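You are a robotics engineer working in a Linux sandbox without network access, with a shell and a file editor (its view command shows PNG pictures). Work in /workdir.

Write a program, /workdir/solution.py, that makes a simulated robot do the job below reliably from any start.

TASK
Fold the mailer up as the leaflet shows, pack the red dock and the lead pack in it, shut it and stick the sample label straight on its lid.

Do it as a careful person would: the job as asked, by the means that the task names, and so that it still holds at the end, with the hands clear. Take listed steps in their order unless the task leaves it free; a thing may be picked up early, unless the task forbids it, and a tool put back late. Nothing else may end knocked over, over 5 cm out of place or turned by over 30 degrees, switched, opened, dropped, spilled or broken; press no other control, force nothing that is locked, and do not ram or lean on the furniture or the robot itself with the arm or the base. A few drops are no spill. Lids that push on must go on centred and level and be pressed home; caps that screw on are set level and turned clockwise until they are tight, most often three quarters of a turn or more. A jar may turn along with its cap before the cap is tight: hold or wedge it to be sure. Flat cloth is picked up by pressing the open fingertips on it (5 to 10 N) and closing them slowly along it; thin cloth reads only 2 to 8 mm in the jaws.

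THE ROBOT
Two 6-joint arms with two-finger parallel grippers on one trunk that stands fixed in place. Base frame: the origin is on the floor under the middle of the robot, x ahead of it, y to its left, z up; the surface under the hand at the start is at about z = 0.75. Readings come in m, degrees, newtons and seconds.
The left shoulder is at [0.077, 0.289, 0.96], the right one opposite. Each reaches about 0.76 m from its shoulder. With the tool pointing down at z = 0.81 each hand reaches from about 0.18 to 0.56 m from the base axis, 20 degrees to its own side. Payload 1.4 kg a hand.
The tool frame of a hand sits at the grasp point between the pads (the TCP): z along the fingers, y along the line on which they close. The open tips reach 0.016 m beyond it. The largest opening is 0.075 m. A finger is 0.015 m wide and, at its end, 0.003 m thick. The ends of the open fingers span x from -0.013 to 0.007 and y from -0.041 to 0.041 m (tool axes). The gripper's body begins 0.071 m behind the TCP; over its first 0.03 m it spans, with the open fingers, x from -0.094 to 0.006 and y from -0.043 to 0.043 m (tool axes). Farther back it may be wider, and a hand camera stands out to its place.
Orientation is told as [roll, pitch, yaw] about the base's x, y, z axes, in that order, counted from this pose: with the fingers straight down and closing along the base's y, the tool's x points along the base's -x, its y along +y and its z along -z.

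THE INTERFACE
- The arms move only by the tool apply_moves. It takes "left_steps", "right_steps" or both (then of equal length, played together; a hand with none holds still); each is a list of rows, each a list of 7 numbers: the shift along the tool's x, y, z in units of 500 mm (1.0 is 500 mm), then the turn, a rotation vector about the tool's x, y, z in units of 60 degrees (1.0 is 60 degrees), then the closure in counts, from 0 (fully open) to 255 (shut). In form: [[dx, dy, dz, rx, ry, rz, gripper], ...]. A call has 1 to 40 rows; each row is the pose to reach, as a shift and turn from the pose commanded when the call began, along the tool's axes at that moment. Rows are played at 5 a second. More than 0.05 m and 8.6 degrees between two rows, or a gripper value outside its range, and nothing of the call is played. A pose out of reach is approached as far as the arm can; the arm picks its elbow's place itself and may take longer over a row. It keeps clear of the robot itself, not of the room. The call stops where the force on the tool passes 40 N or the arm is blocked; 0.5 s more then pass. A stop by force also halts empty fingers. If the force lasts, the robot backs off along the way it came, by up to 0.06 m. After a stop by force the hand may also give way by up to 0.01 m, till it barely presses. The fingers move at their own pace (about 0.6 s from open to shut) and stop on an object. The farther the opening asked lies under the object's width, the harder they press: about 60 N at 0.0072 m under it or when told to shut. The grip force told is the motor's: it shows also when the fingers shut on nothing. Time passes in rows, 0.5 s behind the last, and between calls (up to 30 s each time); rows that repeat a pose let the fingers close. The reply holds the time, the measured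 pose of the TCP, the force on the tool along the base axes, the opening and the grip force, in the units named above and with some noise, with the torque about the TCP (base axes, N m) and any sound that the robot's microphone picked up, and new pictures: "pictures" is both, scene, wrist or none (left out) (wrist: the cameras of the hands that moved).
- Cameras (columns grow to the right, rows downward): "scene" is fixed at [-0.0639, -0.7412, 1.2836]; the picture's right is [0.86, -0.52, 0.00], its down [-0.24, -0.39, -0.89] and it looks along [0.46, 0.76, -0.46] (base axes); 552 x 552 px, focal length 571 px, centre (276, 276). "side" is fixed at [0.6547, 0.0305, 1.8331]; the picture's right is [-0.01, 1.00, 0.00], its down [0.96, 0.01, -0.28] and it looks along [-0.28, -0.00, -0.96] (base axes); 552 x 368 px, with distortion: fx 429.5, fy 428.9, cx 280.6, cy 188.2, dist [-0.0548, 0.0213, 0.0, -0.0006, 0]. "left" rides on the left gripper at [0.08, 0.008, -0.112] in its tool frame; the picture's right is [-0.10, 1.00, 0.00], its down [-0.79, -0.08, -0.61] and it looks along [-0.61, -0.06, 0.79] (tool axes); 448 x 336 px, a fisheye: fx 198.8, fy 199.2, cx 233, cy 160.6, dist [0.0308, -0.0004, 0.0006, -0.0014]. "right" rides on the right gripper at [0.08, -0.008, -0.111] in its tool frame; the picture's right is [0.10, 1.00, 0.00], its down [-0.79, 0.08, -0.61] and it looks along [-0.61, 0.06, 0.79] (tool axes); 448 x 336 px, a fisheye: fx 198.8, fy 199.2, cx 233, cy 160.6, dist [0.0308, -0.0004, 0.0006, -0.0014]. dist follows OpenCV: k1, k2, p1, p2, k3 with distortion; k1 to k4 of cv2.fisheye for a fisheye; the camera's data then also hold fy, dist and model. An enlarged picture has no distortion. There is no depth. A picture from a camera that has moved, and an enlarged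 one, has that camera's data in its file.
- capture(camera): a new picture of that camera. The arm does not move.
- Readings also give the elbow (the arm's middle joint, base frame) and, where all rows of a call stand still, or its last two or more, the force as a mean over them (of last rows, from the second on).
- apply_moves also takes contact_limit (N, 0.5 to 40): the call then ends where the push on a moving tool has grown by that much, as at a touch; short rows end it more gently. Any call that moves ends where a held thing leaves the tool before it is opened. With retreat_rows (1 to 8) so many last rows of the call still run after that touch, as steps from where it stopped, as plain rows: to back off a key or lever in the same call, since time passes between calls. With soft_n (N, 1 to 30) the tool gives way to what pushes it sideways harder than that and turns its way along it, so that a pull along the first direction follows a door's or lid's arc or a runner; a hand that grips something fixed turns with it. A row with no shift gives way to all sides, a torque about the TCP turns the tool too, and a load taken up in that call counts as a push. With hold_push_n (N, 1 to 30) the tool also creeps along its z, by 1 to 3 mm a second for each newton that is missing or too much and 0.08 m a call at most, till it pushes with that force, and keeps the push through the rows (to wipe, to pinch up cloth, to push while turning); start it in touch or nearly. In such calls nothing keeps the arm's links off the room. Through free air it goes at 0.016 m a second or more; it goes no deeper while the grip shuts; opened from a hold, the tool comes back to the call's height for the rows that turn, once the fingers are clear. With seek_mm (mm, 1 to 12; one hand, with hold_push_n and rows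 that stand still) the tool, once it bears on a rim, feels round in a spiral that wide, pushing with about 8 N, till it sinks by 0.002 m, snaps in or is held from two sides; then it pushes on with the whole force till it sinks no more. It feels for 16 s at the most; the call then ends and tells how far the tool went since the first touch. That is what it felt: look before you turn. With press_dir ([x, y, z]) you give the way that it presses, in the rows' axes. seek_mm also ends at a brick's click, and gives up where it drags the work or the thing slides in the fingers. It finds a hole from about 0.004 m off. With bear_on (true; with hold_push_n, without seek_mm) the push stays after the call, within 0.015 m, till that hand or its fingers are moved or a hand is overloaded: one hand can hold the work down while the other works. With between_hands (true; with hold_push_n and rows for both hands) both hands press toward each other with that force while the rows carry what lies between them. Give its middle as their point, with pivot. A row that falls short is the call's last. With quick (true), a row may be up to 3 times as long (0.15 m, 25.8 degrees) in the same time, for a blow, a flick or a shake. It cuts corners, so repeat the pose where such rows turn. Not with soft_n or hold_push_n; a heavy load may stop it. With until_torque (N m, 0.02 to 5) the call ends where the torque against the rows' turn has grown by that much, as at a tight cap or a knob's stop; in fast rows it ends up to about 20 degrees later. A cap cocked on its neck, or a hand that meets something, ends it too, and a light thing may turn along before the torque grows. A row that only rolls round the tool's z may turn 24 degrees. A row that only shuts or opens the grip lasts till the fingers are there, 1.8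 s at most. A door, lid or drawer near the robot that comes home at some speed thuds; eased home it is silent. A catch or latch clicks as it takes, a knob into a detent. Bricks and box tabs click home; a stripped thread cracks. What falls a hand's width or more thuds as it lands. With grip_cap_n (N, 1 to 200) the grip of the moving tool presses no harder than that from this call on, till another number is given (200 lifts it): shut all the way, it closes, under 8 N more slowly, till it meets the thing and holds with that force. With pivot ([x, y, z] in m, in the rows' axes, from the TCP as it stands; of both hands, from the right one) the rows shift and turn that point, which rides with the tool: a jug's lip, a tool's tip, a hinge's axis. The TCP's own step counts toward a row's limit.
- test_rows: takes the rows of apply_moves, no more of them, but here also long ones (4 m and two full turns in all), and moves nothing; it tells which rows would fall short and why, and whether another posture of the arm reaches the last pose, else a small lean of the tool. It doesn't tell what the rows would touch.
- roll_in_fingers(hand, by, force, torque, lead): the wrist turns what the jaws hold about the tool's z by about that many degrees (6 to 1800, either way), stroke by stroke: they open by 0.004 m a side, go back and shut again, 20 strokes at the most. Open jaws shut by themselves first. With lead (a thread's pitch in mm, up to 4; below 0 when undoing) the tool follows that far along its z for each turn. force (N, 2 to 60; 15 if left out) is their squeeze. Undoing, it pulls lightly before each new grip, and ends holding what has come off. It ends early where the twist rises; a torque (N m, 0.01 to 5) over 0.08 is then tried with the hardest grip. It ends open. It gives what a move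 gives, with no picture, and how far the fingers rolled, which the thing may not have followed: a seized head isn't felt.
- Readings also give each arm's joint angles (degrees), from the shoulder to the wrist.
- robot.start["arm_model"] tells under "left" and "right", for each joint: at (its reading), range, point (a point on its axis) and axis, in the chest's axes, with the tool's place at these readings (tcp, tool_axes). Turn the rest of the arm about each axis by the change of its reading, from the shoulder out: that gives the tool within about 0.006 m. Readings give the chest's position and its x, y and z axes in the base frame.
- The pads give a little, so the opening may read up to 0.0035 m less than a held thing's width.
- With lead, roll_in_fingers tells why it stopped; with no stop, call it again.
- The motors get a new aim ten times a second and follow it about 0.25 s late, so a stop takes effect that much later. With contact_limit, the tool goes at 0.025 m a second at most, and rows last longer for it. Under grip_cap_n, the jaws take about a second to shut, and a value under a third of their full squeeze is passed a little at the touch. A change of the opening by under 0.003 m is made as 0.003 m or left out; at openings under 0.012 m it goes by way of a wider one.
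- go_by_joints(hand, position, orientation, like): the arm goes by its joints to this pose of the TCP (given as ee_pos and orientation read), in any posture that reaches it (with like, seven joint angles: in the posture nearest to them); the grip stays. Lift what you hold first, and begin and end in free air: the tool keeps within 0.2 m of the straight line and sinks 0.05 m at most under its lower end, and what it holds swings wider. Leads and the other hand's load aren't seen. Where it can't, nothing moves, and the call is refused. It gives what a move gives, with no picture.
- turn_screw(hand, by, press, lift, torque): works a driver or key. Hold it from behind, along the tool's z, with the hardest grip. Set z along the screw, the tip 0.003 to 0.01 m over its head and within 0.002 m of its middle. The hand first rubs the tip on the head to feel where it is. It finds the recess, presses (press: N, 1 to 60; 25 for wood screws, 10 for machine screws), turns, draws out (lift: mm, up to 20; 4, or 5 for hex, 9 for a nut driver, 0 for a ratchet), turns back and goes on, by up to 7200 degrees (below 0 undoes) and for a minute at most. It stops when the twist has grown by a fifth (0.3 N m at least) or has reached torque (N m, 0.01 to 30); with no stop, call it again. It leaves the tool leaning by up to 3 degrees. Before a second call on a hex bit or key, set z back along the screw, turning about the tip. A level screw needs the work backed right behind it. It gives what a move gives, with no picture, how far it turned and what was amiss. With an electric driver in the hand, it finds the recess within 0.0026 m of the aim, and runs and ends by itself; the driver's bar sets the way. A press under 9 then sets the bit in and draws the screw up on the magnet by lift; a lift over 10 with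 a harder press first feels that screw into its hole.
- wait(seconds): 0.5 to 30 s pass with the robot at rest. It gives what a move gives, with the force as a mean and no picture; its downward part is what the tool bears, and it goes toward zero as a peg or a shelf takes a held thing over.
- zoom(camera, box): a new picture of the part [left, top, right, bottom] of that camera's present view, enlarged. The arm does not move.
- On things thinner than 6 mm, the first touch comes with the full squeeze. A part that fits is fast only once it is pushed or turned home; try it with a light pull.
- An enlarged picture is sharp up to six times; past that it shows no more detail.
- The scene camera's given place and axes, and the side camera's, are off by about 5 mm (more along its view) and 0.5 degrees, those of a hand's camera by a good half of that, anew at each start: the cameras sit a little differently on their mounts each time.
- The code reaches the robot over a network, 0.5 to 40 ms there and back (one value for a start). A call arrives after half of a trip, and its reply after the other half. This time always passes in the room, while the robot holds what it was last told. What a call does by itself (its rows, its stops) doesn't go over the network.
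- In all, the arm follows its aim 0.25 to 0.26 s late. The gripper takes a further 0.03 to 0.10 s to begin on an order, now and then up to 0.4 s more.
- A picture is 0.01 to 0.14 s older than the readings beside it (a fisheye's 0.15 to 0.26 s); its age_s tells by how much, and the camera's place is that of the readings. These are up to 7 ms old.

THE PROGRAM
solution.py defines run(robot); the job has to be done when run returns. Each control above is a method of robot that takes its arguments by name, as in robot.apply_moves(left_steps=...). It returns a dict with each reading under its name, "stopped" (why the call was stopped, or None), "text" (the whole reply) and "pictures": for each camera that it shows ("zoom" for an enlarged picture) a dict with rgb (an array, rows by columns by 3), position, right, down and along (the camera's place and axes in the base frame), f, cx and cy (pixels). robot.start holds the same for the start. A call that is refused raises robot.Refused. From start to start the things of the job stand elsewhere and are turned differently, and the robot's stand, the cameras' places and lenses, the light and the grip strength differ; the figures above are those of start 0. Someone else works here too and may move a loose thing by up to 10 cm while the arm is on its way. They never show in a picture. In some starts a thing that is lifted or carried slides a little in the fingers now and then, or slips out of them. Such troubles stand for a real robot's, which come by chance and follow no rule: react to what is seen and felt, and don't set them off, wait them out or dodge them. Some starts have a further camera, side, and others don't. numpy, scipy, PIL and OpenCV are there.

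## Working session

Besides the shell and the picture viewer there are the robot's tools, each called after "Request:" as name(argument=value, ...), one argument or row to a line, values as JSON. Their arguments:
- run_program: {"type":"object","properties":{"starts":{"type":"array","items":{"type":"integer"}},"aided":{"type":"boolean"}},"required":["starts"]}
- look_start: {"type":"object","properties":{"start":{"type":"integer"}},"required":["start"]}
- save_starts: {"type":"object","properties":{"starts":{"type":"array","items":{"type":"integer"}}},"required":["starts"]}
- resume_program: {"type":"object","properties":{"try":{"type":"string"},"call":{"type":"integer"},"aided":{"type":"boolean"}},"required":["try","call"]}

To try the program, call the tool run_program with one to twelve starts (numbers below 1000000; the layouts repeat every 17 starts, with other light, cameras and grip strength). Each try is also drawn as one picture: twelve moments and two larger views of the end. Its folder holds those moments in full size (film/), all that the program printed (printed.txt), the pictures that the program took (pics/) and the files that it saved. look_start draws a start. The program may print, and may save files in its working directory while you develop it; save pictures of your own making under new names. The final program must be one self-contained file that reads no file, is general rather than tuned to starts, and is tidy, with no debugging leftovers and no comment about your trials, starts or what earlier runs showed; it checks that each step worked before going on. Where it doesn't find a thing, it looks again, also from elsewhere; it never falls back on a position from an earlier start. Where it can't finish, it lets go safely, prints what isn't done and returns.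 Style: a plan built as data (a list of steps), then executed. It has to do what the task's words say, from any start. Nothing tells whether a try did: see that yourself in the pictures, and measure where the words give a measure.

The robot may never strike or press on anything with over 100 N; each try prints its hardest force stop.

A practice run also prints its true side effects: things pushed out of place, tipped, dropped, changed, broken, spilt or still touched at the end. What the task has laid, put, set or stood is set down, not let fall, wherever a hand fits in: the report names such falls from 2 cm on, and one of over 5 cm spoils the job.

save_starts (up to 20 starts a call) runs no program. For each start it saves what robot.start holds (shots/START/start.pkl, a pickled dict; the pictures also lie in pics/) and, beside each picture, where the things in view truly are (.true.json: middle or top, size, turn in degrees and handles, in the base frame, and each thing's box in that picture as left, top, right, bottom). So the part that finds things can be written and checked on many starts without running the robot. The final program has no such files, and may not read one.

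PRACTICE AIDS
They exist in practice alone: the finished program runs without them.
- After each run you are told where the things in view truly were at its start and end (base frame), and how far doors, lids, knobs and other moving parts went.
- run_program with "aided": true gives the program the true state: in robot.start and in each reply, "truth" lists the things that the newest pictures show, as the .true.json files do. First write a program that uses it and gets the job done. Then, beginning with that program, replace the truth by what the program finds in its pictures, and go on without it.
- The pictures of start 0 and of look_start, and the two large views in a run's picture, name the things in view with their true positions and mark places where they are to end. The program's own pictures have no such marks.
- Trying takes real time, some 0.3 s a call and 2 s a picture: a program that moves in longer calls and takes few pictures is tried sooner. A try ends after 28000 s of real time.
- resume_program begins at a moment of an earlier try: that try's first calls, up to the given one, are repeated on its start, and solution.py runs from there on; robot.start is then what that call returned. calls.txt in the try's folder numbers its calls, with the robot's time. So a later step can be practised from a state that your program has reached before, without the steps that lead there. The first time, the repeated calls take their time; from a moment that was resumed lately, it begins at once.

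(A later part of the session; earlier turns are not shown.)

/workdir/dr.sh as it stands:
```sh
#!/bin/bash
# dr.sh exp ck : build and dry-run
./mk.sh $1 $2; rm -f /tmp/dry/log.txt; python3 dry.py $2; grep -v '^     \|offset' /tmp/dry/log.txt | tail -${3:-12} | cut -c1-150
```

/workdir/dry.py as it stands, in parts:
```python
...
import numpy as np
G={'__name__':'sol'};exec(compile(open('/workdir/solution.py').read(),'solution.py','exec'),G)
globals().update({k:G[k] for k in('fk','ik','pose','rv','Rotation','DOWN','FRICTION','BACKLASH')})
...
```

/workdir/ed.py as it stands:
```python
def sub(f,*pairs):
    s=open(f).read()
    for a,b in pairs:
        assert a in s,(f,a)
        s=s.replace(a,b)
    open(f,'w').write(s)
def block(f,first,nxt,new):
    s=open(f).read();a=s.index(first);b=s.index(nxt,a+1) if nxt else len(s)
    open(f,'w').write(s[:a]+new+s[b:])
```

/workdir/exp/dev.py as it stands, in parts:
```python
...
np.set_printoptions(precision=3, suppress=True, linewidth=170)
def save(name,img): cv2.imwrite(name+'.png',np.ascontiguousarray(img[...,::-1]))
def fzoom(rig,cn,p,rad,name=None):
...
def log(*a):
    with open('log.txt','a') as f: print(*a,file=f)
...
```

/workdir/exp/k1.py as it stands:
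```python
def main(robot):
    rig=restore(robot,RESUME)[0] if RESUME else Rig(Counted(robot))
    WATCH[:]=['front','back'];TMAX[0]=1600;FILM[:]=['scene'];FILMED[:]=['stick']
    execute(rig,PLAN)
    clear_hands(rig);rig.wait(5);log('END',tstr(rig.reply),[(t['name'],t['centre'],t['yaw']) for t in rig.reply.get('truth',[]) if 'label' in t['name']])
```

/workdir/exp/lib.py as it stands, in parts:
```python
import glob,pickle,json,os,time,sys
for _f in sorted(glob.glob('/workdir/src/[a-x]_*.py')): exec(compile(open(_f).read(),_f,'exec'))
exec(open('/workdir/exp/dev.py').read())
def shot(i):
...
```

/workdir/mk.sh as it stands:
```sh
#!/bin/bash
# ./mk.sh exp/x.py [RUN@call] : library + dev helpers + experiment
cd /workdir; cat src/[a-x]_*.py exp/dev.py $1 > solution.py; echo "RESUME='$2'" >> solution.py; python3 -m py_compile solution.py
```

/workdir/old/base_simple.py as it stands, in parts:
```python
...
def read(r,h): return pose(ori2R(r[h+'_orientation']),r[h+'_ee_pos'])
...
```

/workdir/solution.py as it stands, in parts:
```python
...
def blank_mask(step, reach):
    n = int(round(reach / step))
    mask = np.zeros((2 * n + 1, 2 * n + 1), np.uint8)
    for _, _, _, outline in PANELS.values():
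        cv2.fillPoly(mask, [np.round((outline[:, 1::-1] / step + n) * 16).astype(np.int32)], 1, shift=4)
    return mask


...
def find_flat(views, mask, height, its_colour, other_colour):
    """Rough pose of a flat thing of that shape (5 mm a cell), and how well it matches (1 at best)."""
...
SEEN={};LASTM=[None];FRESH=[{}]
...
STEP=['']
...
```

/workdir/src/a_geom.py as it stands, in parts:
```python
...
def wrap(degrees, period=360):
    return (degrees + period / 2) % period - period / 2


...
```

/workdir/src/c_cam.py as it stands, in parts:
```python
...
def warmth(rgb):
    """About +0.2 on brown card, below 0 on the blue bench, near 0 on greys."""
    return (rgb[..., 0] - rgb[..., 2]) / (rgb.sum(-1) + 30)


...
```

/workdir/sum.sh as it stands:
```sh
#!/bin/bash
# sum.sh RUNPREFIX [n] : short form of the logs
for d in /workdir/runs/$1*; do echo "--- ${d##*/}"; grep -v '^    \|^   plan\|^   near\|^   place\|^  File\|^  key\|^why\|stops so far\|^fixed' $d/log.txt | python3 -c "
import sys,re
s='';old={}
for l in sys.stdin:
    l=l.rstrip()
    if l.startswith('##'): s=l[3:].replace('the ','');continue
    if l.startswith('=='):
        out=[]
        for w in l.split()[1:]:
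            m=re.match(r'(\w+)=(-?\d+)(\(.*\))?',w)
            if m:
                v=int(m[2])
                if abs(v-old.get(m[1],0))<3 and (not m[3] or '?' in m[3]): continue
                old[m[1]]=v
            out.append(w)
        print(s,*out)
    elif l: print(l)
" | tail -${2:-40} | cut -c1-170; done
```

```bash
cd /workdir && grep -n "DEV" src/*.py | cut -c1-200; cat > final.py <<'EOF'
import glob,re,sys,subprocess
t=''.join(open(f).read() for f in sorted(glob.glob('/workdir/src/[a-x]_*.py')))
t=''.join(l for l in t.splitlines(True) if '# DEV' not in l)
t=re.sub(r'\n{4,}','\n\n\n',t).strip('\n')+'\n'
out=sys.argv[1] if len(sys.argv)>1 else '/workdir/solution.py'
open(out,'w').write(t)
compile(t,out,'exec')
print(len(t.splitlines()),'lines', re.findall(r'\b(?:log|dump|snap|why|report|STEP|SEEN|tstr|pickle|rel|ang)\b[\(\[\.]',t))
EOF
python3 final.py /tmp/final.py; python3 -m pyflakes /tmp/final.py 2>&1 | head; cat dry.py | head -60
```

```text
src/f_rig.py:111:            for line in reply['text'].split('\n'):  # DEV
src/f_rig.py:112:                if line and not line.startswith(('t:', 'left_', 'right_', 'chest', 'left joints', 'right joints', 'stops so')):  # DEV
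src/f_rig.py:113:                    log('   !', self.robot.n, line[:170])  # DEV
src/g_acalib.py:79:    log('blank', round(score, 2))  # DEV
src/g_acalib.py:99:    log('cal', len(sightings), len(tips), np.sqrt((r[27:] ** 2).mean()), [(is_card(before[c].smooth) & is_bench(v.smooth)).sum() for c, v in rig.fixed.items()])  # DEV
src/g_acalib.py:105:        log('fixed', T is not None)  # DEV
src/g_track.py:283:        dump(rig, 'look', clues)  # DEV
src/g_track.py:290:                report(rig, sure, len(results))  # DEV
src/g_track.py:294:            log('TIPPED', round(tipped[2], 2))  # DEV
src/g_track.py:303:    dump(rig, 'near', [clue], tip=arm.pose)  # DEV
src/g_track.py:307:    log('   near', round(sure, 2), ((error @ arm.pose - arm.pose)[:3, 3] @ room.M[:3, :3] * 1e3).round(1), np.degrees(log_rot(error[:3, :3])).round(1))  # DEV
src/g_zsurvey.py:103:    log('   find', name, round(min(f[0] for f in found) * 1e3, 1))  # DEV
src/g_zsurvey.py:162:    dump(rig, 'close', clues, truth=rig.reply.get('truth'))  # DEV
src/g_zsurvey.py:202:    log('   close', ((inv(expected) @ T)[:2, 3] * 1e3).round(1), yaw_of(inv(expected) @ T).round(1))  # DEV
src/h_stroke.py:88:                log('    feel', (short * 1e3).round(1))  # DEV
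src/h_stroke.py:95:            why(self, rig.room)  # DEV
src/h_stroke.py:112:                log('    ', n, '@%d' % rig.robot.n, (miss @ self.frame[:3, :3] * 1e3).round(), (ways @ extra).round(1), ang(rig, *k['folds']), [round(a) for a in k['folds'].values(
src/h_stroke.py:113:                snap(rig)  # DEV
src/h_stroke.py:181:    log('   plan', stroke.arm.hand, attempt, round(stroke.tight, 2), stroke.x.round(1), round(hold.tight, 2), hold.x.round(1))  # DEV
src/i_fold.py:47:        why(stroke, rig.room, Sweep(hold.bodies())), why(hold, rig.room, Sweep(stroke.bodies()))  # DEV
src/i_fold.py:82:    log('   plan', stroke.arm.hand, round(stroke.tight, 2), stroke.x.round(1))  # DEV
src/i_fold.py:370:    log('   place', round(lowest, 1), round(lying(here[None])[0], 1), round(tight, 2), place(x)[:2, 3], round(yaw_of(place(x))))  # DEV
src/i_fold.py:462:        log('    again any', ang(rig, *room.worked), ang(rig, *WATCH))  # DEV
src/k_pack.py:30:    log('   plan', arm.hand, lean, round(stroke.tight, 2), stroke.x.round(1))  # DEV
src/k_pack.py:46:    log('   load', round(arm.width * 1e3, 1), rig.reply[arm.hand + '_gripper_force'])  # DEV
src/k_pack.py:87:    log('   plan', arm.hand, round(stroke.tight, 2), stroke.x.round(1))  # DEV
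src/k_pack.py:119:            log('   inside', name, ((inv(room.M) @ T)[:2, 3] * 1e3).round(1), yaw_of(inv(room.M) @ T).round(1))  # DEV
src/l_label.py:32:        log('   label fits', np.round(sorted(f[0] for f in found), 2))  # DEV
src/l_label.py:34:    if seen: log('   label', (fit(seen) * spread).round(1))  # DEV
src/l_label.py:76:        peels[slope].slope = slope  # DEV
src/l_label.py:88:    log('   plan', arm.hand, grasp, stroke.slope, round(stroke.tight, 2), stroke.x.round(1))  # DEV
src/l_label.py:121:    log('   plan', arm.hand, round(stroke.tight, 2), stroke.x.round(1), round(hold.tight, 2), hold.x.round(1))  # DEV
src/l_label.py:129:    snap(rig)  # DEV
src/l_label.py:132:    snap(rig)  # DEV
src/p_plan.py:86:    STEP[0] = step.name; log('##', step.name)  # DEV
src/p_plan.py:91:        log('TROUBLE', trouble)  # DEV
src/p_plan.py:107:                log('GIVEN UP', trouble)  # DEV
2643 lines ['log(']
python3.13: No module named pyflakes
"""dry.py RUN/ck.pkl : runs solution.py on an ideal fake robot (reach check only)"""
import sys,pickle,io,contextlib,traceback,os
import numpy as np
G={'__name__':'sol'};exec(compile(open('/workdir/solution.py').read(),'solution.py','exec'),G)
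globals().update({k:G[k] for k in('fk','ik','pose','rv','Rotation','DOWN','FRICTION','BACKLASH')})
n,arms,fixed,extra,*_=G['load_state'](sys.argv[1])
S=pickle.load(open('/workdir/shots/9/start.pkl','rb'))
class Fake:
    class Refused(Exception): pass
    def __init__(s):
        s.q={h:a['q'].copy() for h,a in arms.items()};s.t=0;s.w={h:a['width'] for h,a in arms.items()};s.start=s.reply()
    def reply(s):
        r={'text':'heard: click' if RIG and any(len(a.push)>3 and a.push[2]<-20 and a.push[3:].any() for a in RIG[0].arms.values()) else '','stopped':None,'t':s.t,'truth':[],'pictures':dict(S['pictures'],zoom=S['pictures']['scene'])}
        for h,q in s.q.items():
            T=fk(h,q)@G['inv'](G['TIP']);r[h+'_ee_pos']=T[:3,3];r[h+'_orientation']=Rotation.from_matrix(T[:3,:3]@DOWN).as_euler('xyz',degrees=True)
            r[h+'_joint angles']=np.insert(np.degrees(q),2,0);r[h+'_gripper_width']=s.w[h];r[h+'_contact_force']=r[h+'_mean force']=r[h+'_torque']=[0,0,0];r[h+'_gripper_force']=0
        return r
    def apply_moves(s,**k):
        for h in s.q:
            if h+'_steps' in k:
                rows=np.array(k[h+'_steps']);assert len(rows)<=40
                Ds=[np.eye(4)]+[pose(rv(np.radians(60*r[3:6])),0.5*r[:3]) for r in rows]
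                for A,B in zip(Ds,Ds[1:]):
                    d,a=G['gap'](A,B)
                    if d>0.05 or a>8.6: print('ROW TOO LONG',h,d,a)
                s.w[h]=0.075*(1-rows[-1,6]/255);n=len(rows)
                s.q[h]=RIG[0].arms[h].aim.copy()
        s.t+=0.5+0.2*n
        return s.reply()
    def __getattr__(s,k): return lambda **kw:s.reply()
RIG=[];_i=G['Rig'].__init__
def init(self,*a): _i(self,*a);RIG[:]=[self]
G['Rig'].__init__=init;G['hand_error']=lambda *a:np.eye(4)
def _look(rig): G['watch'](rig);rig.room.worked={};rig.room.folds['lid']+=45*(rig.room.folds['lid']==45);G['report'](rig)
G['PLAN'][:]=[s._replace(check=_look) if s.check is G['look'] else s for s in G['PLAN']];G['look']=_look;G['survey']=lambda rig:0
G['close_up']=lambda rig,*a:[]
G['fit_label']=lambda c,T,s:T
G['find_thing']=lambda c,name:RIG[0].room.places.get(name)
G['check_load']=lambda *a:0;G['PLAN'][:]=[s._replace(check=_look) if s.check is G['look_at_lid'] else s for s in G['PLAN']]
os.makedirs('/tmp/dry',exist_ok=True);os.chdir('/tmp/dry')
f=Fake();out=io.StringIO()
try:
    with contextlib.redirect_stdout(out): G['run'](f)
    print('dry ok, t=%.0f'%f.t, out.getvalue()[-int(sys.argv[2]):] if len(sys.argv)>2 else '')
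except Exception: print(out.getvalue()[-300:]);print(''.join(traceback.format_exc().splitlines(True)[3:])[-700:])
for l in out.getvalue().splitlines():
    if 'TOO LONG' in l or 'CLASH' in l: print(l)
```

```bash
cd /workdir && grep -n "log(" /tmp/final.py | cut -c1-160; cat > unused.py <<'EOF'
import ast,sys,re
src=open(sys.argv[1]).read();T=ast.parse(src)
names=[n.id for n in ast.walk(T) if isinstance(n,ast.Name) and isinstance(n.ctx,ast.Load)]+[n.attr for n in ast.walk(T) if isinstance(n,ast.Attribute) and isinstance(n.ctx,ast.Load)]
for n in T.body:
    ds=[]
    if isinstance(n,(ast.FunctionDef,ast.ClassDef)): ds=[n.name]+([m.name for m in n.body if isinstance(m,ast.FunctionDef) and m.name[:2]!='__'] if isinstance(n,ast.ClassDef) else [])
    elif isinstance(n,ast.Assign): ds=[x.id for t in n.targets for x in ast.walk(t) if isinstance(x,ast.Name)]
    elif isinstance(n,(ast.Import,ast.ImportFrom)): ds=[(a.asname or a.name).split('.')[0] for a in n.names]
    for d in ds:
        if d not in names: print('unused global',d,n.lineno)
for f in ast.walk(T):
    if isinstance(f,ast.FunctionDef):
        st={n.id for n in ast.walk(f) if isinstance(n,ast.Name) and isinstance(n.ctx,ast.Store)}|{a.arg for a in f.args.args}
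        ld={n.id for n in ast.walk(f) if isinstance(n,ast.Name) and isinstance(n.ctx,ast.Load)}
        u=[x for x in st-ld if x not in('_','self')]
        if u: print('unused in',f.name,f.lineno,u)
stored={n.attr for n in ast.walk(T) if isinstance(n,ast.Attribute) and isinstance(n.ctx,ast.Store)}
print('attrs never read',[a for a in stored if a not in names])
import builtins
defined={n.id for n in ast.walk(T) if isinstance(n,ast.Name) and isinstance(n.ctx,ast.Store)}|{n.name for n in ast.walk(T) if isinstance(n,(ast.FunctionDef,ast.ClassDef))}|{a.arg for a in ast.walk(T) if isinstance(a,ast.arg)}|{(a.asname or a.name).split('.')[0] for n in ast.walk(T) if isinstance(n,(ast.Import,ast.ImportFrom)) for a in n.names}|{n.name for n in ast.walk(T) if isinstance(n,ast.ExceptHandler)}
print('undefined',{n.id for n in ast.walk(T) if isinstance(n,ast.Name) and n.id not in defined and not hasattr(builtins,n.id)})
print('longest',max(map(len,src.splitlines())))
EOF
python3 unused.py /tmp/final.py; ls runs | grep 083; ./sum.sh 083_start66 3 | tail -8
```

```text
971:        shades = np.stack([np.log(rgb.sum(-1) + 40), 4 * warm], -1)
unused global wrap 95
unused global run 2638
unused in is_card 306 ['b']
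unused in calibrate 901 ['score']
attrs never read []
undefined set()
longest 170
083_start58
083_start59
083_start60
083_start61
083_start62
083_start64
083_start66
083_start68
083_start69
083_start71
083_start73
083_start74
--- 083_start66
raise front wall @288 t415 q0.64/1 M 335 69 17
GIVEN UP no try to raise the front wall worked
END  M=([0.345, 0.068, 0.751], 17.0, 0) [('sample label', [0.384, 0.352, 0.825], -101.0), ('label feeder', [0.426, 0.344, 0.787], -101.0)]
```

```bash
cd /workdir && grep -n "^==\|^##" runs/083_start61/log.txt | head -8 | cut -c1-120
```

```text
1:## find the blank
9:## raise the front wall
29:== @58 t80 q0.63/1 WL=7 M 281 112 27
30:## raise the front wall
53:== @77 t107 q0.65/1 WL=40 M 281 113 27
54:## raise the front wall
61:== @89 t128 q0.63/1 WL=40 M 348 117 -5
65:## raise the front wall
```

```bash
cd /workdir && sed -n 93,98p src/a_geom.py; sed -n 70,85p src/g_acalib.py; grep -n "def is_card" -A4 src/*.py; grep -n "def find_blank" -A45 src/d_blank.py | tail -30
```

```text
def wrap(degrees, period=360):
    return (degrees + period / 2) % period - period / 2


def card_moved(before, after):
    was, now = before.smooth, after.smooth
    return (is_card(was) & is_bench(now)).sum() > 120 and (is_bench(was) & is_card(now)).sum() > 120


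def calibrate(rig):
    """The hands look at the flat blank from several sides, which tells where it lies and how far the arms' readings are off."""
    before = fixed_views(rig)
    M, score = find_flat(before.values(), blank_mask(0.005, 0.32), 0, is_card, is_bench)
    log('blank', round(score, 2))  # DEV
    sightings, tips = [], []
    for arm in rig.arms.values():
        s = arm.s
        for k, (x, y, z, roll, pitch, yaw) in enumerate(CALIBRATION_POSES):
            T = rig.free_pose(arm, M @ pose(tool_axes(-s * roll, pitch, -s * yaw), mm(x, s * y, z)))
            if T is None:
src/c_cam.py:66:def is_card(rgb):
src/c_cam.py-67-    r, g, b = rgb[..., 0], rgb[..., 1], rgb[..., 2]
src/c_cam.py-68-    return (warmth(rgb) > 0.08) & (g > 0.6 * r) & (r > g) & (r > 45)
src/c_cam.py-69-
src/c_cam.py-70-
```

```bash
cd /workdir && (time ./dr.sh exp/k1.py 083_start61@89 8) 2>&1 | tail -16
```

```text
dry ok, t=644 
   plan left (-1, -15) 70 0.26 [0.4]
   close [0. 0.] 0.0
   plan left 0.02 [-0.] 0.01 [-0.   0.2  0.7  0.3  0.5]
== @486 t591 q0.00/0 back=89 BEL=90 BER=90 front=89 FEL=90 FER=90 IL=90 IR=90 lid=90 OL=90 OR=90 TL=90 TR=90 tuck=88 WL=92 WR=92 M 372 47 -17
## press the label down
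   plan left 0.0 [0. 0. 0.]
== @497 t638 q0.00/0 back=89 BEL=90 BER=90 front=89 FEL=90 FER=90 IL=90 IR=90 lid=90 OL=90 OR=90 TL=90 TR=90 tuck=88 WL=92 WR=92 M 372 47 -17
END  M=None []

real	1m44.876s
user	1m40.342s
sys	0m1.575s
```

```bash
cd /workdir && cat > /tmp/e.py <<'EOF'
from ed import *
sub('src/a_geom.py',('''def wrap(degrees, period=360):
    return (degrees + period / 2) % period - period / 2


''',''))
sub('exp/dev.py',("def save(name,img)","def wrap(degrees, period=360): return (degrees + period / 2) % period - period / 2\ndef save(name,img)"))
sub('src/c_cam.py',("    r, g, b = rgb[..., 0], rgb[..., 1], rgb[..., 2]\n    return (warmth(rgb) > 0.08)","    r, g = rgb[..., 0], rgb[..., 1]\n    return (warmth(rgb) > 0.08)"))
sub('src/g_acalib.py',("    M, score = find_flat(before.values(), blank_mask(0.005, 0.32), 0, is_card, is_bench)\n    log('blank', round(score, 2))  # DEV\n","    M = find_flat(before.values(), blank_mask(0.005, 0.32), 0, is_card, is_bench)[0]\n"))
EOF
PYTHONPATH=. python3 /tmp/e.py; grep -n "find_flat" src/*.py | cut -c1-170; python3 final.py; python3 unused.py solution.py
```

```text
src/d_blank.py:81:def find_flat(views, mask, height, its_colour, other_colour):
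src/g_acalib.py:78:    M = find_flat(before.values(), blank_mask(0.005, 0.32), 0, is_card, is_bench)[0]
src/g_zsurvey.py:147:    tray, score = find_flat([c.view for c in clues], TRAY_MASK, 0.008, is_green, lambda rgb: is_card(rgb) | is_bench(rgb))
2639 lines ['log(']
unused global run 2634
attrs never read []
undefined set()
longest 170
```

Request:
run_program(
  starts=[83,91,75,76],
  aided=false,
)

```text
start 83: the program ran to its end; ended at 807 s after 478 calls; force stops 2, the hardest at 40 N; side effects: none; picture: runs/088_start83/film.png
truly, at the start (base frame, m): mailer middle [0.344, 0.068, 0.751], turned -74.0 degrees; red dock middle [0.565, -0.26, 0.778], turned 112.0 degrees; mailer inside top [0.347, 0.069, 0.752], turned -74.0 degrees; lead pack middle [0.477, -0.291, 0.764], turned 106.0 degrees; sample label middle [0.384, 0.352, 0.825], turned -101.0 degrees; mailer right front ear middle [0.293, -0.051, 0.751], turned to -0.0 degrees (shut 90.0, open 0.0); mailer left outer wall middle [0.312, 0.177, 0.751], turned to -0.0 degrees (shut 90.0, open 0.0); mailer left wall top middle [0.303, 0.21, 0.751], turned to -0.0 degrees (shut 90.0, open 0.0); mailer left front ear middle [0.238, 0.143, 0.751], turned to -0.0 degrees (shut 90.0, open 0.0); mailer left inner wall middle [0.294, 0.242, 0.751], turned to -0.0 degrees (shut 90.0, open 0.0); mailer right outer wall middle [0.375, -0.04, 0.751], turned to -0.0 degrees (shut 90.0, open 0.0); mailer right wall top middle [0.384, -0.073, 0.751], turned to -0.0 degrees (shut 90.0, open 0.0); mailer front wall middle [0.264, 0.045, 0.751], turned to 0.0 degrees (shut 90.0, open 0.0); mailer right inner wall middle [0.393, -0.106, 0.751], turned to -0.0 degrees (shut 90.0, open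 0.0); mailer left back ear middle [0.394, 0.187, 0.751], turned to 0.0 degrees (shut 90.0, open 0.0); mailer back wall middle [0.423, 0.091, 0.751], turned to -0.0 degrees (shut 90.0, open 0.0)
truly, at the end (base frame, m): mailer middle [0.413, -0.048, 0.751], turned -117.0 degrees; red dock middle [0.565, -0.26, 0.778], turned 112.0 degrees; mailer inside top [0.417, -0.05, 0.752], turned -117.0 degrees; lead pack middle [0.477, -0.291, 0.764], turned 106.0 degrees; sample label middle [0.384, 0.352, 0.825], turned -101.0 degrees; mailer right inner wall middle [0.332, -0.21, 0.752], turned to -0.0 degrees (shut 90.0, open 0.0); label feeder middle [0.426, 0.344, 0.787], turned -101.0 degrees; mailer right wall top middle [0.347, -0.18, 0.752], turned to 0.0 degrees (shut 90.0, open 0.0); mailer right lid wing middle [0.482, -0.183, 0.836], turned to 41.3 degrees (shut 90.0, open 0.0); mailer right front ear middle [0.341, -0.1, 0.787], turned to 89.6 degrees (shut 90.0, open 0.0); mailer right back ear middle [0.416, -0.136, 0.788], turned to 91.0 degrees (shut 90.0, open 0.0); mailer right outer wall middle [0.363, -0.149, 0.751], turned to 0.4 degrees (shut 90.0, open 0.0); sample tray middle [0.523, -0.275, 0.756], turned 109.0 degrees; mailer left front ear middle [0.412, 0.04, 0.787], turned to 91.7 degrees (shut 90.0, open 0.0); mailer left inner wall middle [0.454, 0.032, 0.834], turned to 65.5 degrees (shut 90.0, open 0.0); mailer left wall top middle [0.463, 0.052, 0.81], turned to 8.0 degrees (shut 90.0, open 0.0)
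truly, parts that move: mailer right front ear turns from 90 (shut) to 0 (open) degrees: -0 at the start, -6.7 to 151.5 on the way, 89.6 at the end; mailer left outer wall turns from 90 (shut) to 0 (open) degrees: -0 at the start, -0 to 108.4 on the way, 62.3 at the end; mailer left wall top turns from 90 (shut) to 0 (open) degrees: -0 at the start, -1.6 to 20.5 on the way, 8 at the end; mailer left front ear turns from 90 (shut) to 0 (open) degrees: -0 at the start, -6.7 to 154.5 on the way, 91.7 at the end; mailer left inner wall turns from 90 (shut) to 0 (open) degrees: -0 at the start, -0 to 113.3 on the way, 65.5 at the end; mailer right outer wall turns from 90 (shut) to 0 (open) degrees: -0 at the start, -0 to 0.7 on the way, 0.4 at the end; mailer right wall top turns from 90 (shut) to 0 (open) degrees: -0 at the start, -0.3 to -0 on the way, 0 at the end; mailer front wall turns from 90 (shut) to 0 (open) degrees: 0 at the start, 0 to 141.3 on the way, 69 at the end
While trying to raise the front wall: the right hand lost its way.
While trying to raise the front wall: the right hand lost its way.
While trying to set the front wall upright: a move fell short: stopped in row 21 (right hand): the force on the tool passed its limit at 40 N (the readings are from after the stop); the commanded pose is now the measured one.
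While trying to roll in the left wall: a move fell short: stopped in row 2 (left hand): the force on the tool passed its limit at 40 N (the readings are from after the stop); the commanded pose is now the measured one.
While trying to roll in the left wall: the left hand lost its way.
While trying to roll in the left wall: the left hand lost its way.
While trying to roll in the left wall: the left hand lost its way.
While trying to roll in the left wall: the left hand lost its way.
While trying to roll in the left wall: the left hand lost its way.
While trying to roll in the left wall: the left hand lost its way.
Stopped: no try to roll in the left wall worked. Not done: roll in the left wall, kink the right flap, straighten the front wall, straighten the back wall, roll in the right wall, bend the tuck, bend the left wing, crease the left wing, bend the right wing, crease the right wing, place the mailer for packing, pack the pack, pack the dock, place the mailer for the label, stand the lid up, shut the lid, stick the label on, press the label down.

start 91: the program ran to its end; ended at 1312 s after 709 calls; force stops 0; side effects: none; picture: runs/088_start91/film.png
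truly, at the start (base frame, m): mailer middle [0.362, 0.04, 0.751], turned -59.0 degrees; red dock middle [0.366, -0.193, 0.778], turned -153.0 degrees; mailer inside top [0.366, 0.042, 0.752], turned -59.0 degrees; lead pack middle [0.404, -0.278, 0.764], turned -159.0 degrees; sample label middle [0.334, 0.44, 0.825], turned -112.0 degrees; mailer left outer wall middle [0.304, 0.136, 0.751], turned to -0.0 degrees (shut 90.0, open 0.0); mailer left wall top middle [0.287, 0.166, 0.751], turned to -0.0 degrees (shut 90.0, open 0.0); mailer right front ear middle [0.345, -0.089, 0.751], turned to -0.0 degrees (shut 90.0, open 0.0); mailer left inner wall middle [0.269, 0.195, 0.751], turned to -0.0 degrees (shut 90.0, open 0.0); mailer left back ear middle [0.38, 0.168, 0.751], turned to 0.0 degrees (shut 90.0, open 0.0); mailer left front ear middle [0.241, 0.084, 0.751], turned to -0.0 degrees (shut 90.0, open 0.0); mailer front wall middle [0.292, -0.003, 0.751], turned to 0.0 degrees (shut 90.0, open 0.0); mailer right outer wall middle [0.421, -0.057, 0.751], turned to -0.0 degrees (shut 90.0, open 0.0); mailer right wall top middle [0.438, -0.087, 0.751], turned to -0.0 degrees (shut 90.0, open 0.0); sample tray middle [0.384, -0.234, 0.756], turned -156.0 degrees; mailer right inner wall middle [0.455, -0.116, 0.751], turned to -0.0 degrees (shut 90.0, open 0.0)
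truly, at the end (base frame, m): mailer middle [0.361, 0.037, 0.751], turned -143.0 degrees; red dock middle [0.391, 0.04, 0.776], turned -144.0 degrees; mailer inside top [0.363, 0.034, 0.752], turned -143.0 degrees; lead pack middle [0.347, 0.008, 0.762], turned -143.0 degrees; sample label middle [0.342, 0.028, 0.814], turned -143.0 degrees; sample tray middle [0.385, -0.234, 0.756], turned -156.0 degrees; label feeder middle [0.374, 0.424, 0.787], turned -112.0 degrees; mailer left front ear middle [0.406, 0.108, 0.782], turned to 89.5 degrees (shut 90.0, open 0.0); mailer left wall top middle [0.423, 0.085, 0.815], turned to 96.0 degrees (shut 90.0, open 0.0); mailer front wall middle [0.33, 0.078, 0.783], turned to 89.3 degrees (shut 90.0, open 0.0); mailer tuck flap middle [0.331, 0.076, 0.782], turned to 88.3 degrees (shut 90.0, open 0.0); mailer left lid wing middle [0.419, 0.081, 0.789], turned to 89.1 degrees (shut 90.0, open 0.0); mailer left outer wall middle [0.425, 0.086, 0.783], turned to 89.6 degrees (shut 90.0, open 0.0); mailer left inner wall middle [0.421, 0.083, 0.783], turned to 83.3 degrees (shut 90.0, open 0.0); mailer lid middle [0.361, 0.037, 0.813], turned to 91.3 degrees (shut 90.0, open 0.0); mailer left back ear middle [0.44, 0.063, 0.781], turned to 89.5 degrees (shut 90.0, open 0.0)
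truly, parts that move: mailer left outer wall turns from 90 (shut) to 0 (open) degrees: -0 at the start, -0 to 90.9 on the way, 89.6 at the end; mailer left wall top turns from 90 (shut) to 0 (open) degrees: -0 at the start, -0 to 99 on the way, 96 at the end; mailer right front ear turns from 90 (shut) to 0 (open) degrees: -0 at the start, -27.7 to 151.8 on the way, 89.5 at the end; mailer left inner wall turns from 90 (shut) to 0 (open) degrees: -0 at the start, -0 to 129.8 on the way, 83.3 at the end; mailer left back ear turns from 90 (shut) to 0 (open) degrees: 0 at the start, -27.9 to 155.7 on the way, 89.5 at the end; mailer left front ear turns from 90 (shut) to 0 (open) degrees: -0 at the start, -27.7 to 146.6 on the way, 89.5 at the end; mailer front wall turns from 90 (shut) to 0 (open) degrees: 0 at the start, 0 to 150.3 on the way, 89.3 at the end; mailer right outer wall turns from 90 (shut) to 0 (open) degrees: -0 at the start, -0 to 90.4 on the way, 89.6 at the end
While trying to lift a wing: the left hand lost its way.
While trying to pack the dock: the mailer is not as it was.

start 75: the program ran to its end; ended at 1100 s after 588 calls; force stops 0; side effects: none; picture: runs/088_start75/film.png
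truly, at the start (base frame, m): mailer middle [0.453, 0.157, 0.751], turned -102.0 degrees; red dock middle [0.5, -0.262, 0.778], turned 32.0 degrees; mailer inside top [0.457, 0.157, 0.752], turned -102.0 degrees; lead pack middle [0.455, -0.181, 0.764], turned 26.0 degrees; sample label middle [0.46, 0.447, 0.825], turned -57.0 degrees; mailer front wall middle [0.372, 0.174, 0.751], turned to 0.0 degrees (shut 90.0, open 0.0); mailer left front ear middle [0.394, 0.272, 0.751], turned to -0.0 degrees (shut 90.0, open 0.0); mailer right front ear middle [0.353, 0.075, 0.751], turned to -0.0 degrees (shut 90.0, open 0.0); mailer left outer wall middle [0.476, 0.268, 0.751], turned to -0.0 degrees (shut 90.0, open 0.0); mailer left wall top middle [0.483, 0.302, 0.751], turned to -0.0 degrees (shut 90.0, open 0.0); mailer right outer wall middle [0.43, 0.047, 0.751], turned to -0.0 degrees (shut 90.0, open 0.0); mailer left inner wall middle [0.489, 0.335, 0.751], turned to -0.0 degrees (shut 90.0, open 0.0); mailer back wall middle [0.534, 0.141, 0.751], turned to -0.0 degrees (shut 90.0, open 0.0); mailer right wall top middle [0.423, 0.013, 0.751], turned to -0.0 degrees (shut 90.0, open 0.0); mailer left back ear middle [0.553, 0.24, 0.751], turned to 0.0 degrees (shut 90.0, open 0.0); mailer right inner wall middle [0.417, -0.02, 0.751], turned to -0.0 degrees (shut 90.0, open 0.0)
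truly, at the end (base frame, m): mailer middle [0.417, 0.072, 0.751], turned -101.0 degrees; red dock middle [0.422, 0.099, 0.776], turned 82.0 degrees; mailer inside top [0.421, 0.072, 0.752], turned -101.0 degrees; lead pack middle [0.414, 0.048, 0.762], turned 80.0 degrees; sample label middle [0.46, 0.447, 0.825], turned -57.0 degrees; mailer left wall top middle [0.432, 0.15, 0.815], turned to 95.1 degrees (shut 90.0, open 0.0); mailer left front ear middle [0.403, 0.155, 0.782], turned to 89.5 degrees (shut 90.0, open 0.0); mailer left lid wing middle [0.427, 0.141, 0.799], turned to 98.1 degrees (shut 90.0, open 0.0); mailer left outer wall middle [0.432, 0.152, 0.783], turned to 89.6 degrees (shut 90.0, open 0.0); mailer left inner wall middle [0.431, 0.147, 0.783], turned to 84.3 degrees (shut 90.0, open 0.0); mailer tuck flap middle [0.369, 0.082, 0.801], turned to 98.0 degrees (shut 90.0, open 0.0); mailer front wall middle [0.367, 0.082, 0.783], turned to 89.4 degrees (shut 90.0, open 0.0); mailer lid middle [0.418, 0.072, 0.823], turned to 80.4 degrees (shut 90.0, open 0.0); mailer left back ear middle [0.459, 0.144, 0.781], turned to 89.5 degrees (shut 90.0, open 0.0); sample tray middle [0.478, -0.223, 0.756], turned 29.0 degrees; mailer back wall middle [0.467, 0.063, 0.783], turned to 90.9 degrees (shut 90.0, open 0.0)
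truly, parts that move: mailer front wall turns from 90 (shut) to 0 (open) degrees: 0 at the start, 0 to 142.6 on the way, 89.4 at the end; mailer left front ear turns from 90 (shut) to 0 (open) degrees: -0 at the start, -9.3 to 147.2 on the way, 89.5 at the end; mailer right front ear turns from 90 (shut) to 0 (open) degrees: -0 at the start, -9.3 to 150.8 on the way, 89.5 at the end; mailer left outer wall turns from 90 (shut) to 0 (open) degrees: -0 at the start, -0 to 91.9 on the way, 89.6 at the end; mailer left wall top turns from 90 (shut) to 0 (open) degrees: -0 at the start, -1.6 to 96.3 on the way, 95.1 at the end; mailer right outer wall turns from 90 (shut) to 0 (open) degrees: -0 at the start, -0 to 90.4 on the way, 89.6 at the end; mailer left inner wall turns from 90 (shut) to 0 (open) degrees: -0 at the start, -0 to 128.5 on the way, 84.3 at the end; mailer back wall turns from 90 (shut) to 0 (open) degrees: -0 at the start, -0 to 149.8 on the way, 90.9 at the end
While trying to kink the left flap: the left hand lost its way.
While trying to kink the right flap: the right hand lost its way.
Stopped: no try to shut the lid worked. Not done: shut the lid, stick the label on, press the label down.

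start 76: the program ran to its end; ended at 1331 s after 727 calls; force stops 0; side effects: none; picture: runs/088_start76/film.png
truly, at the start (base frame, m): mailer middle [0.282, -0.112, 0.751], turned -110.0 degrees; red dock middle [0.356, -0.444, 0.778], turned 68.0 degrees; mailer inside top [0.285, -0.113, 0.752], turned -110.0 degrees; lead pack middle [0.272, -0.404, 0.764], turned 62.0 degrees; sample label middle [0.439, 0.224, 0.825], turned -112.0 degrees; mailer left front ear middle [0.239, 0.011, 0.751], turned to -0.0 degrees (shut 90.0, open 0.0); mailer left outer wall middle [0.32, -0.005, 0.751], turned to -0.0 degrees (shut 90.0, open 0.0); mailer front wall middle [0.204, -0.084, 0.751], turned to 0.0 degrees (shut 90.0, open 0.0); mailer left wall top middle [0.331, 0.027, 0.751], turned to -0.0 degrees (shut 90.0, open 0.0); mailer right inner wall middle [0.221, -0.282, 0.751], turned to -0.0 degrees (shut 90.0, open 0.0); mailer left inner wall middle [0.342, 0.059, 0.751], turned to -0.0 degrees (shut 90.0, open 0.0); mailer right wall top middle [0.232, -0.25, 0.751], turned to -0.0 degrees (shut 90.0, open 0.0); mailer left back ear middle [0.392, -0.044, 0.751], turned to 0.0 degrees (shut 90.0, open 0.0); mailer right outer wall middle [0.244, -0.218, 0.751], turned to -0.0 degrees (shut 90.0, open 0.0); mailer right back ear middle [0.324, -0.234, 0.751], turned to 0.0 degrees (shut 90.0, open 0.0); mailer back wall middle [0.36, -0.14, 0.751], turned to -0.0 degrees (shut 90.0, open 0.0)
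truly, at the end (base frame, m): mailer middle [0.384, 0.011, 0.751], turned -69.0 degrees; red dock middle [0.377, 0.035, 0.776], turned 111.0 degrees; mailer inside top [0.388, 0.012, 0.752], turned -69.0 degrees; lead pack middle [0.4, -0.009, 0.762], turned 110.0 degrees; sample label middle [0.39, -0.005, 0.815], turned -70.0 degrees; mailer left wall top middle [0.356, 0.085, 0.815], turned to 94.9 degrees (shut 90.0, open 0.0); sample tray middle [0.315, -0.424, 0.756], turned 65.0 degrees; label feeder middle [0.478, 0.207, 0.787], turned -112.0 degrees; mailer left outer wall middle [0.356, 0.087, 0.783], turned to 89.6 degrees (shut 90.0, open 0.0); mailer left inner wall middle [0.357, 0.082, 0.783], turned to 84.4 degrees (shut 90.0, open 0.0); mailer left lid wing middle [0.36, 0.077, 0.79], turned to 96.0 degrees (shut 90.0, open 0.0); mailer right wall top middle [0.411, -0.063, 0.815], turned to 91.1 degrees (shut 90.0, open 0.0); mailer left front ear middle [0.329, 0.075, 0.782], turned to 89.5 degrees (shut 90.0, open 0.0); mailer right front ear middle [0.384, -0.073, 0.782], turned to 89.5 degrees (shut 90.0, open 0.0); mailer right outer wall middle [0.412, -0.065, 0.783], turned to 89.6 degrees (shut 90.0, open 0.0); mailer right lid wing middle [0.409, -0.056, 0.79], turned to 90.8 degrees (shut 90.0, open 0.0)
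truly, parts that move: mailer left front ear turns from 90 (shut) to 0 (open) degrees: -0 at the start, -22.5 to 147.3 on the way, 89.5 at the end; mailer left outer wall turns from 90 (shut) to 0 (open) degrees: -0 at the start, -0 to 90.8 on the way, 89.6 at the end; mailer front wall turns from 90 (shut) to 0 (open) degrees: 0 at the start, 0 to 147.4 on the way, 89.4 at the end; mailer left wall top turns from 90 (shut) to 0 (open) degrees: -0 at the start, -2.1 to 96.4 on the way, 94.9 at the end; mailer right inner wall turns from 90 (shut) to 0 (open) degrees: -0 at the start, -0 to 139.3 on the way, 88.3 at the end; mailer left inner wall turns from 90 (shut) to 0 (open) degrees: -0 at the start, -0 to 130.8 on the way, 84.4 at the end; mailer right wall top turns from 90 (shut) to 0 (open) degrees: -0 at the start, -2.8 to 91.7 on the way, 91.1 at the end; mailer left back ear turns from 90 (shut) to 0 (open) degrees: 0 at the start, -28.7 to 154.6 on the way, 89.5 at the end
While trying to kink the left flap: the left hand lost its way.
```

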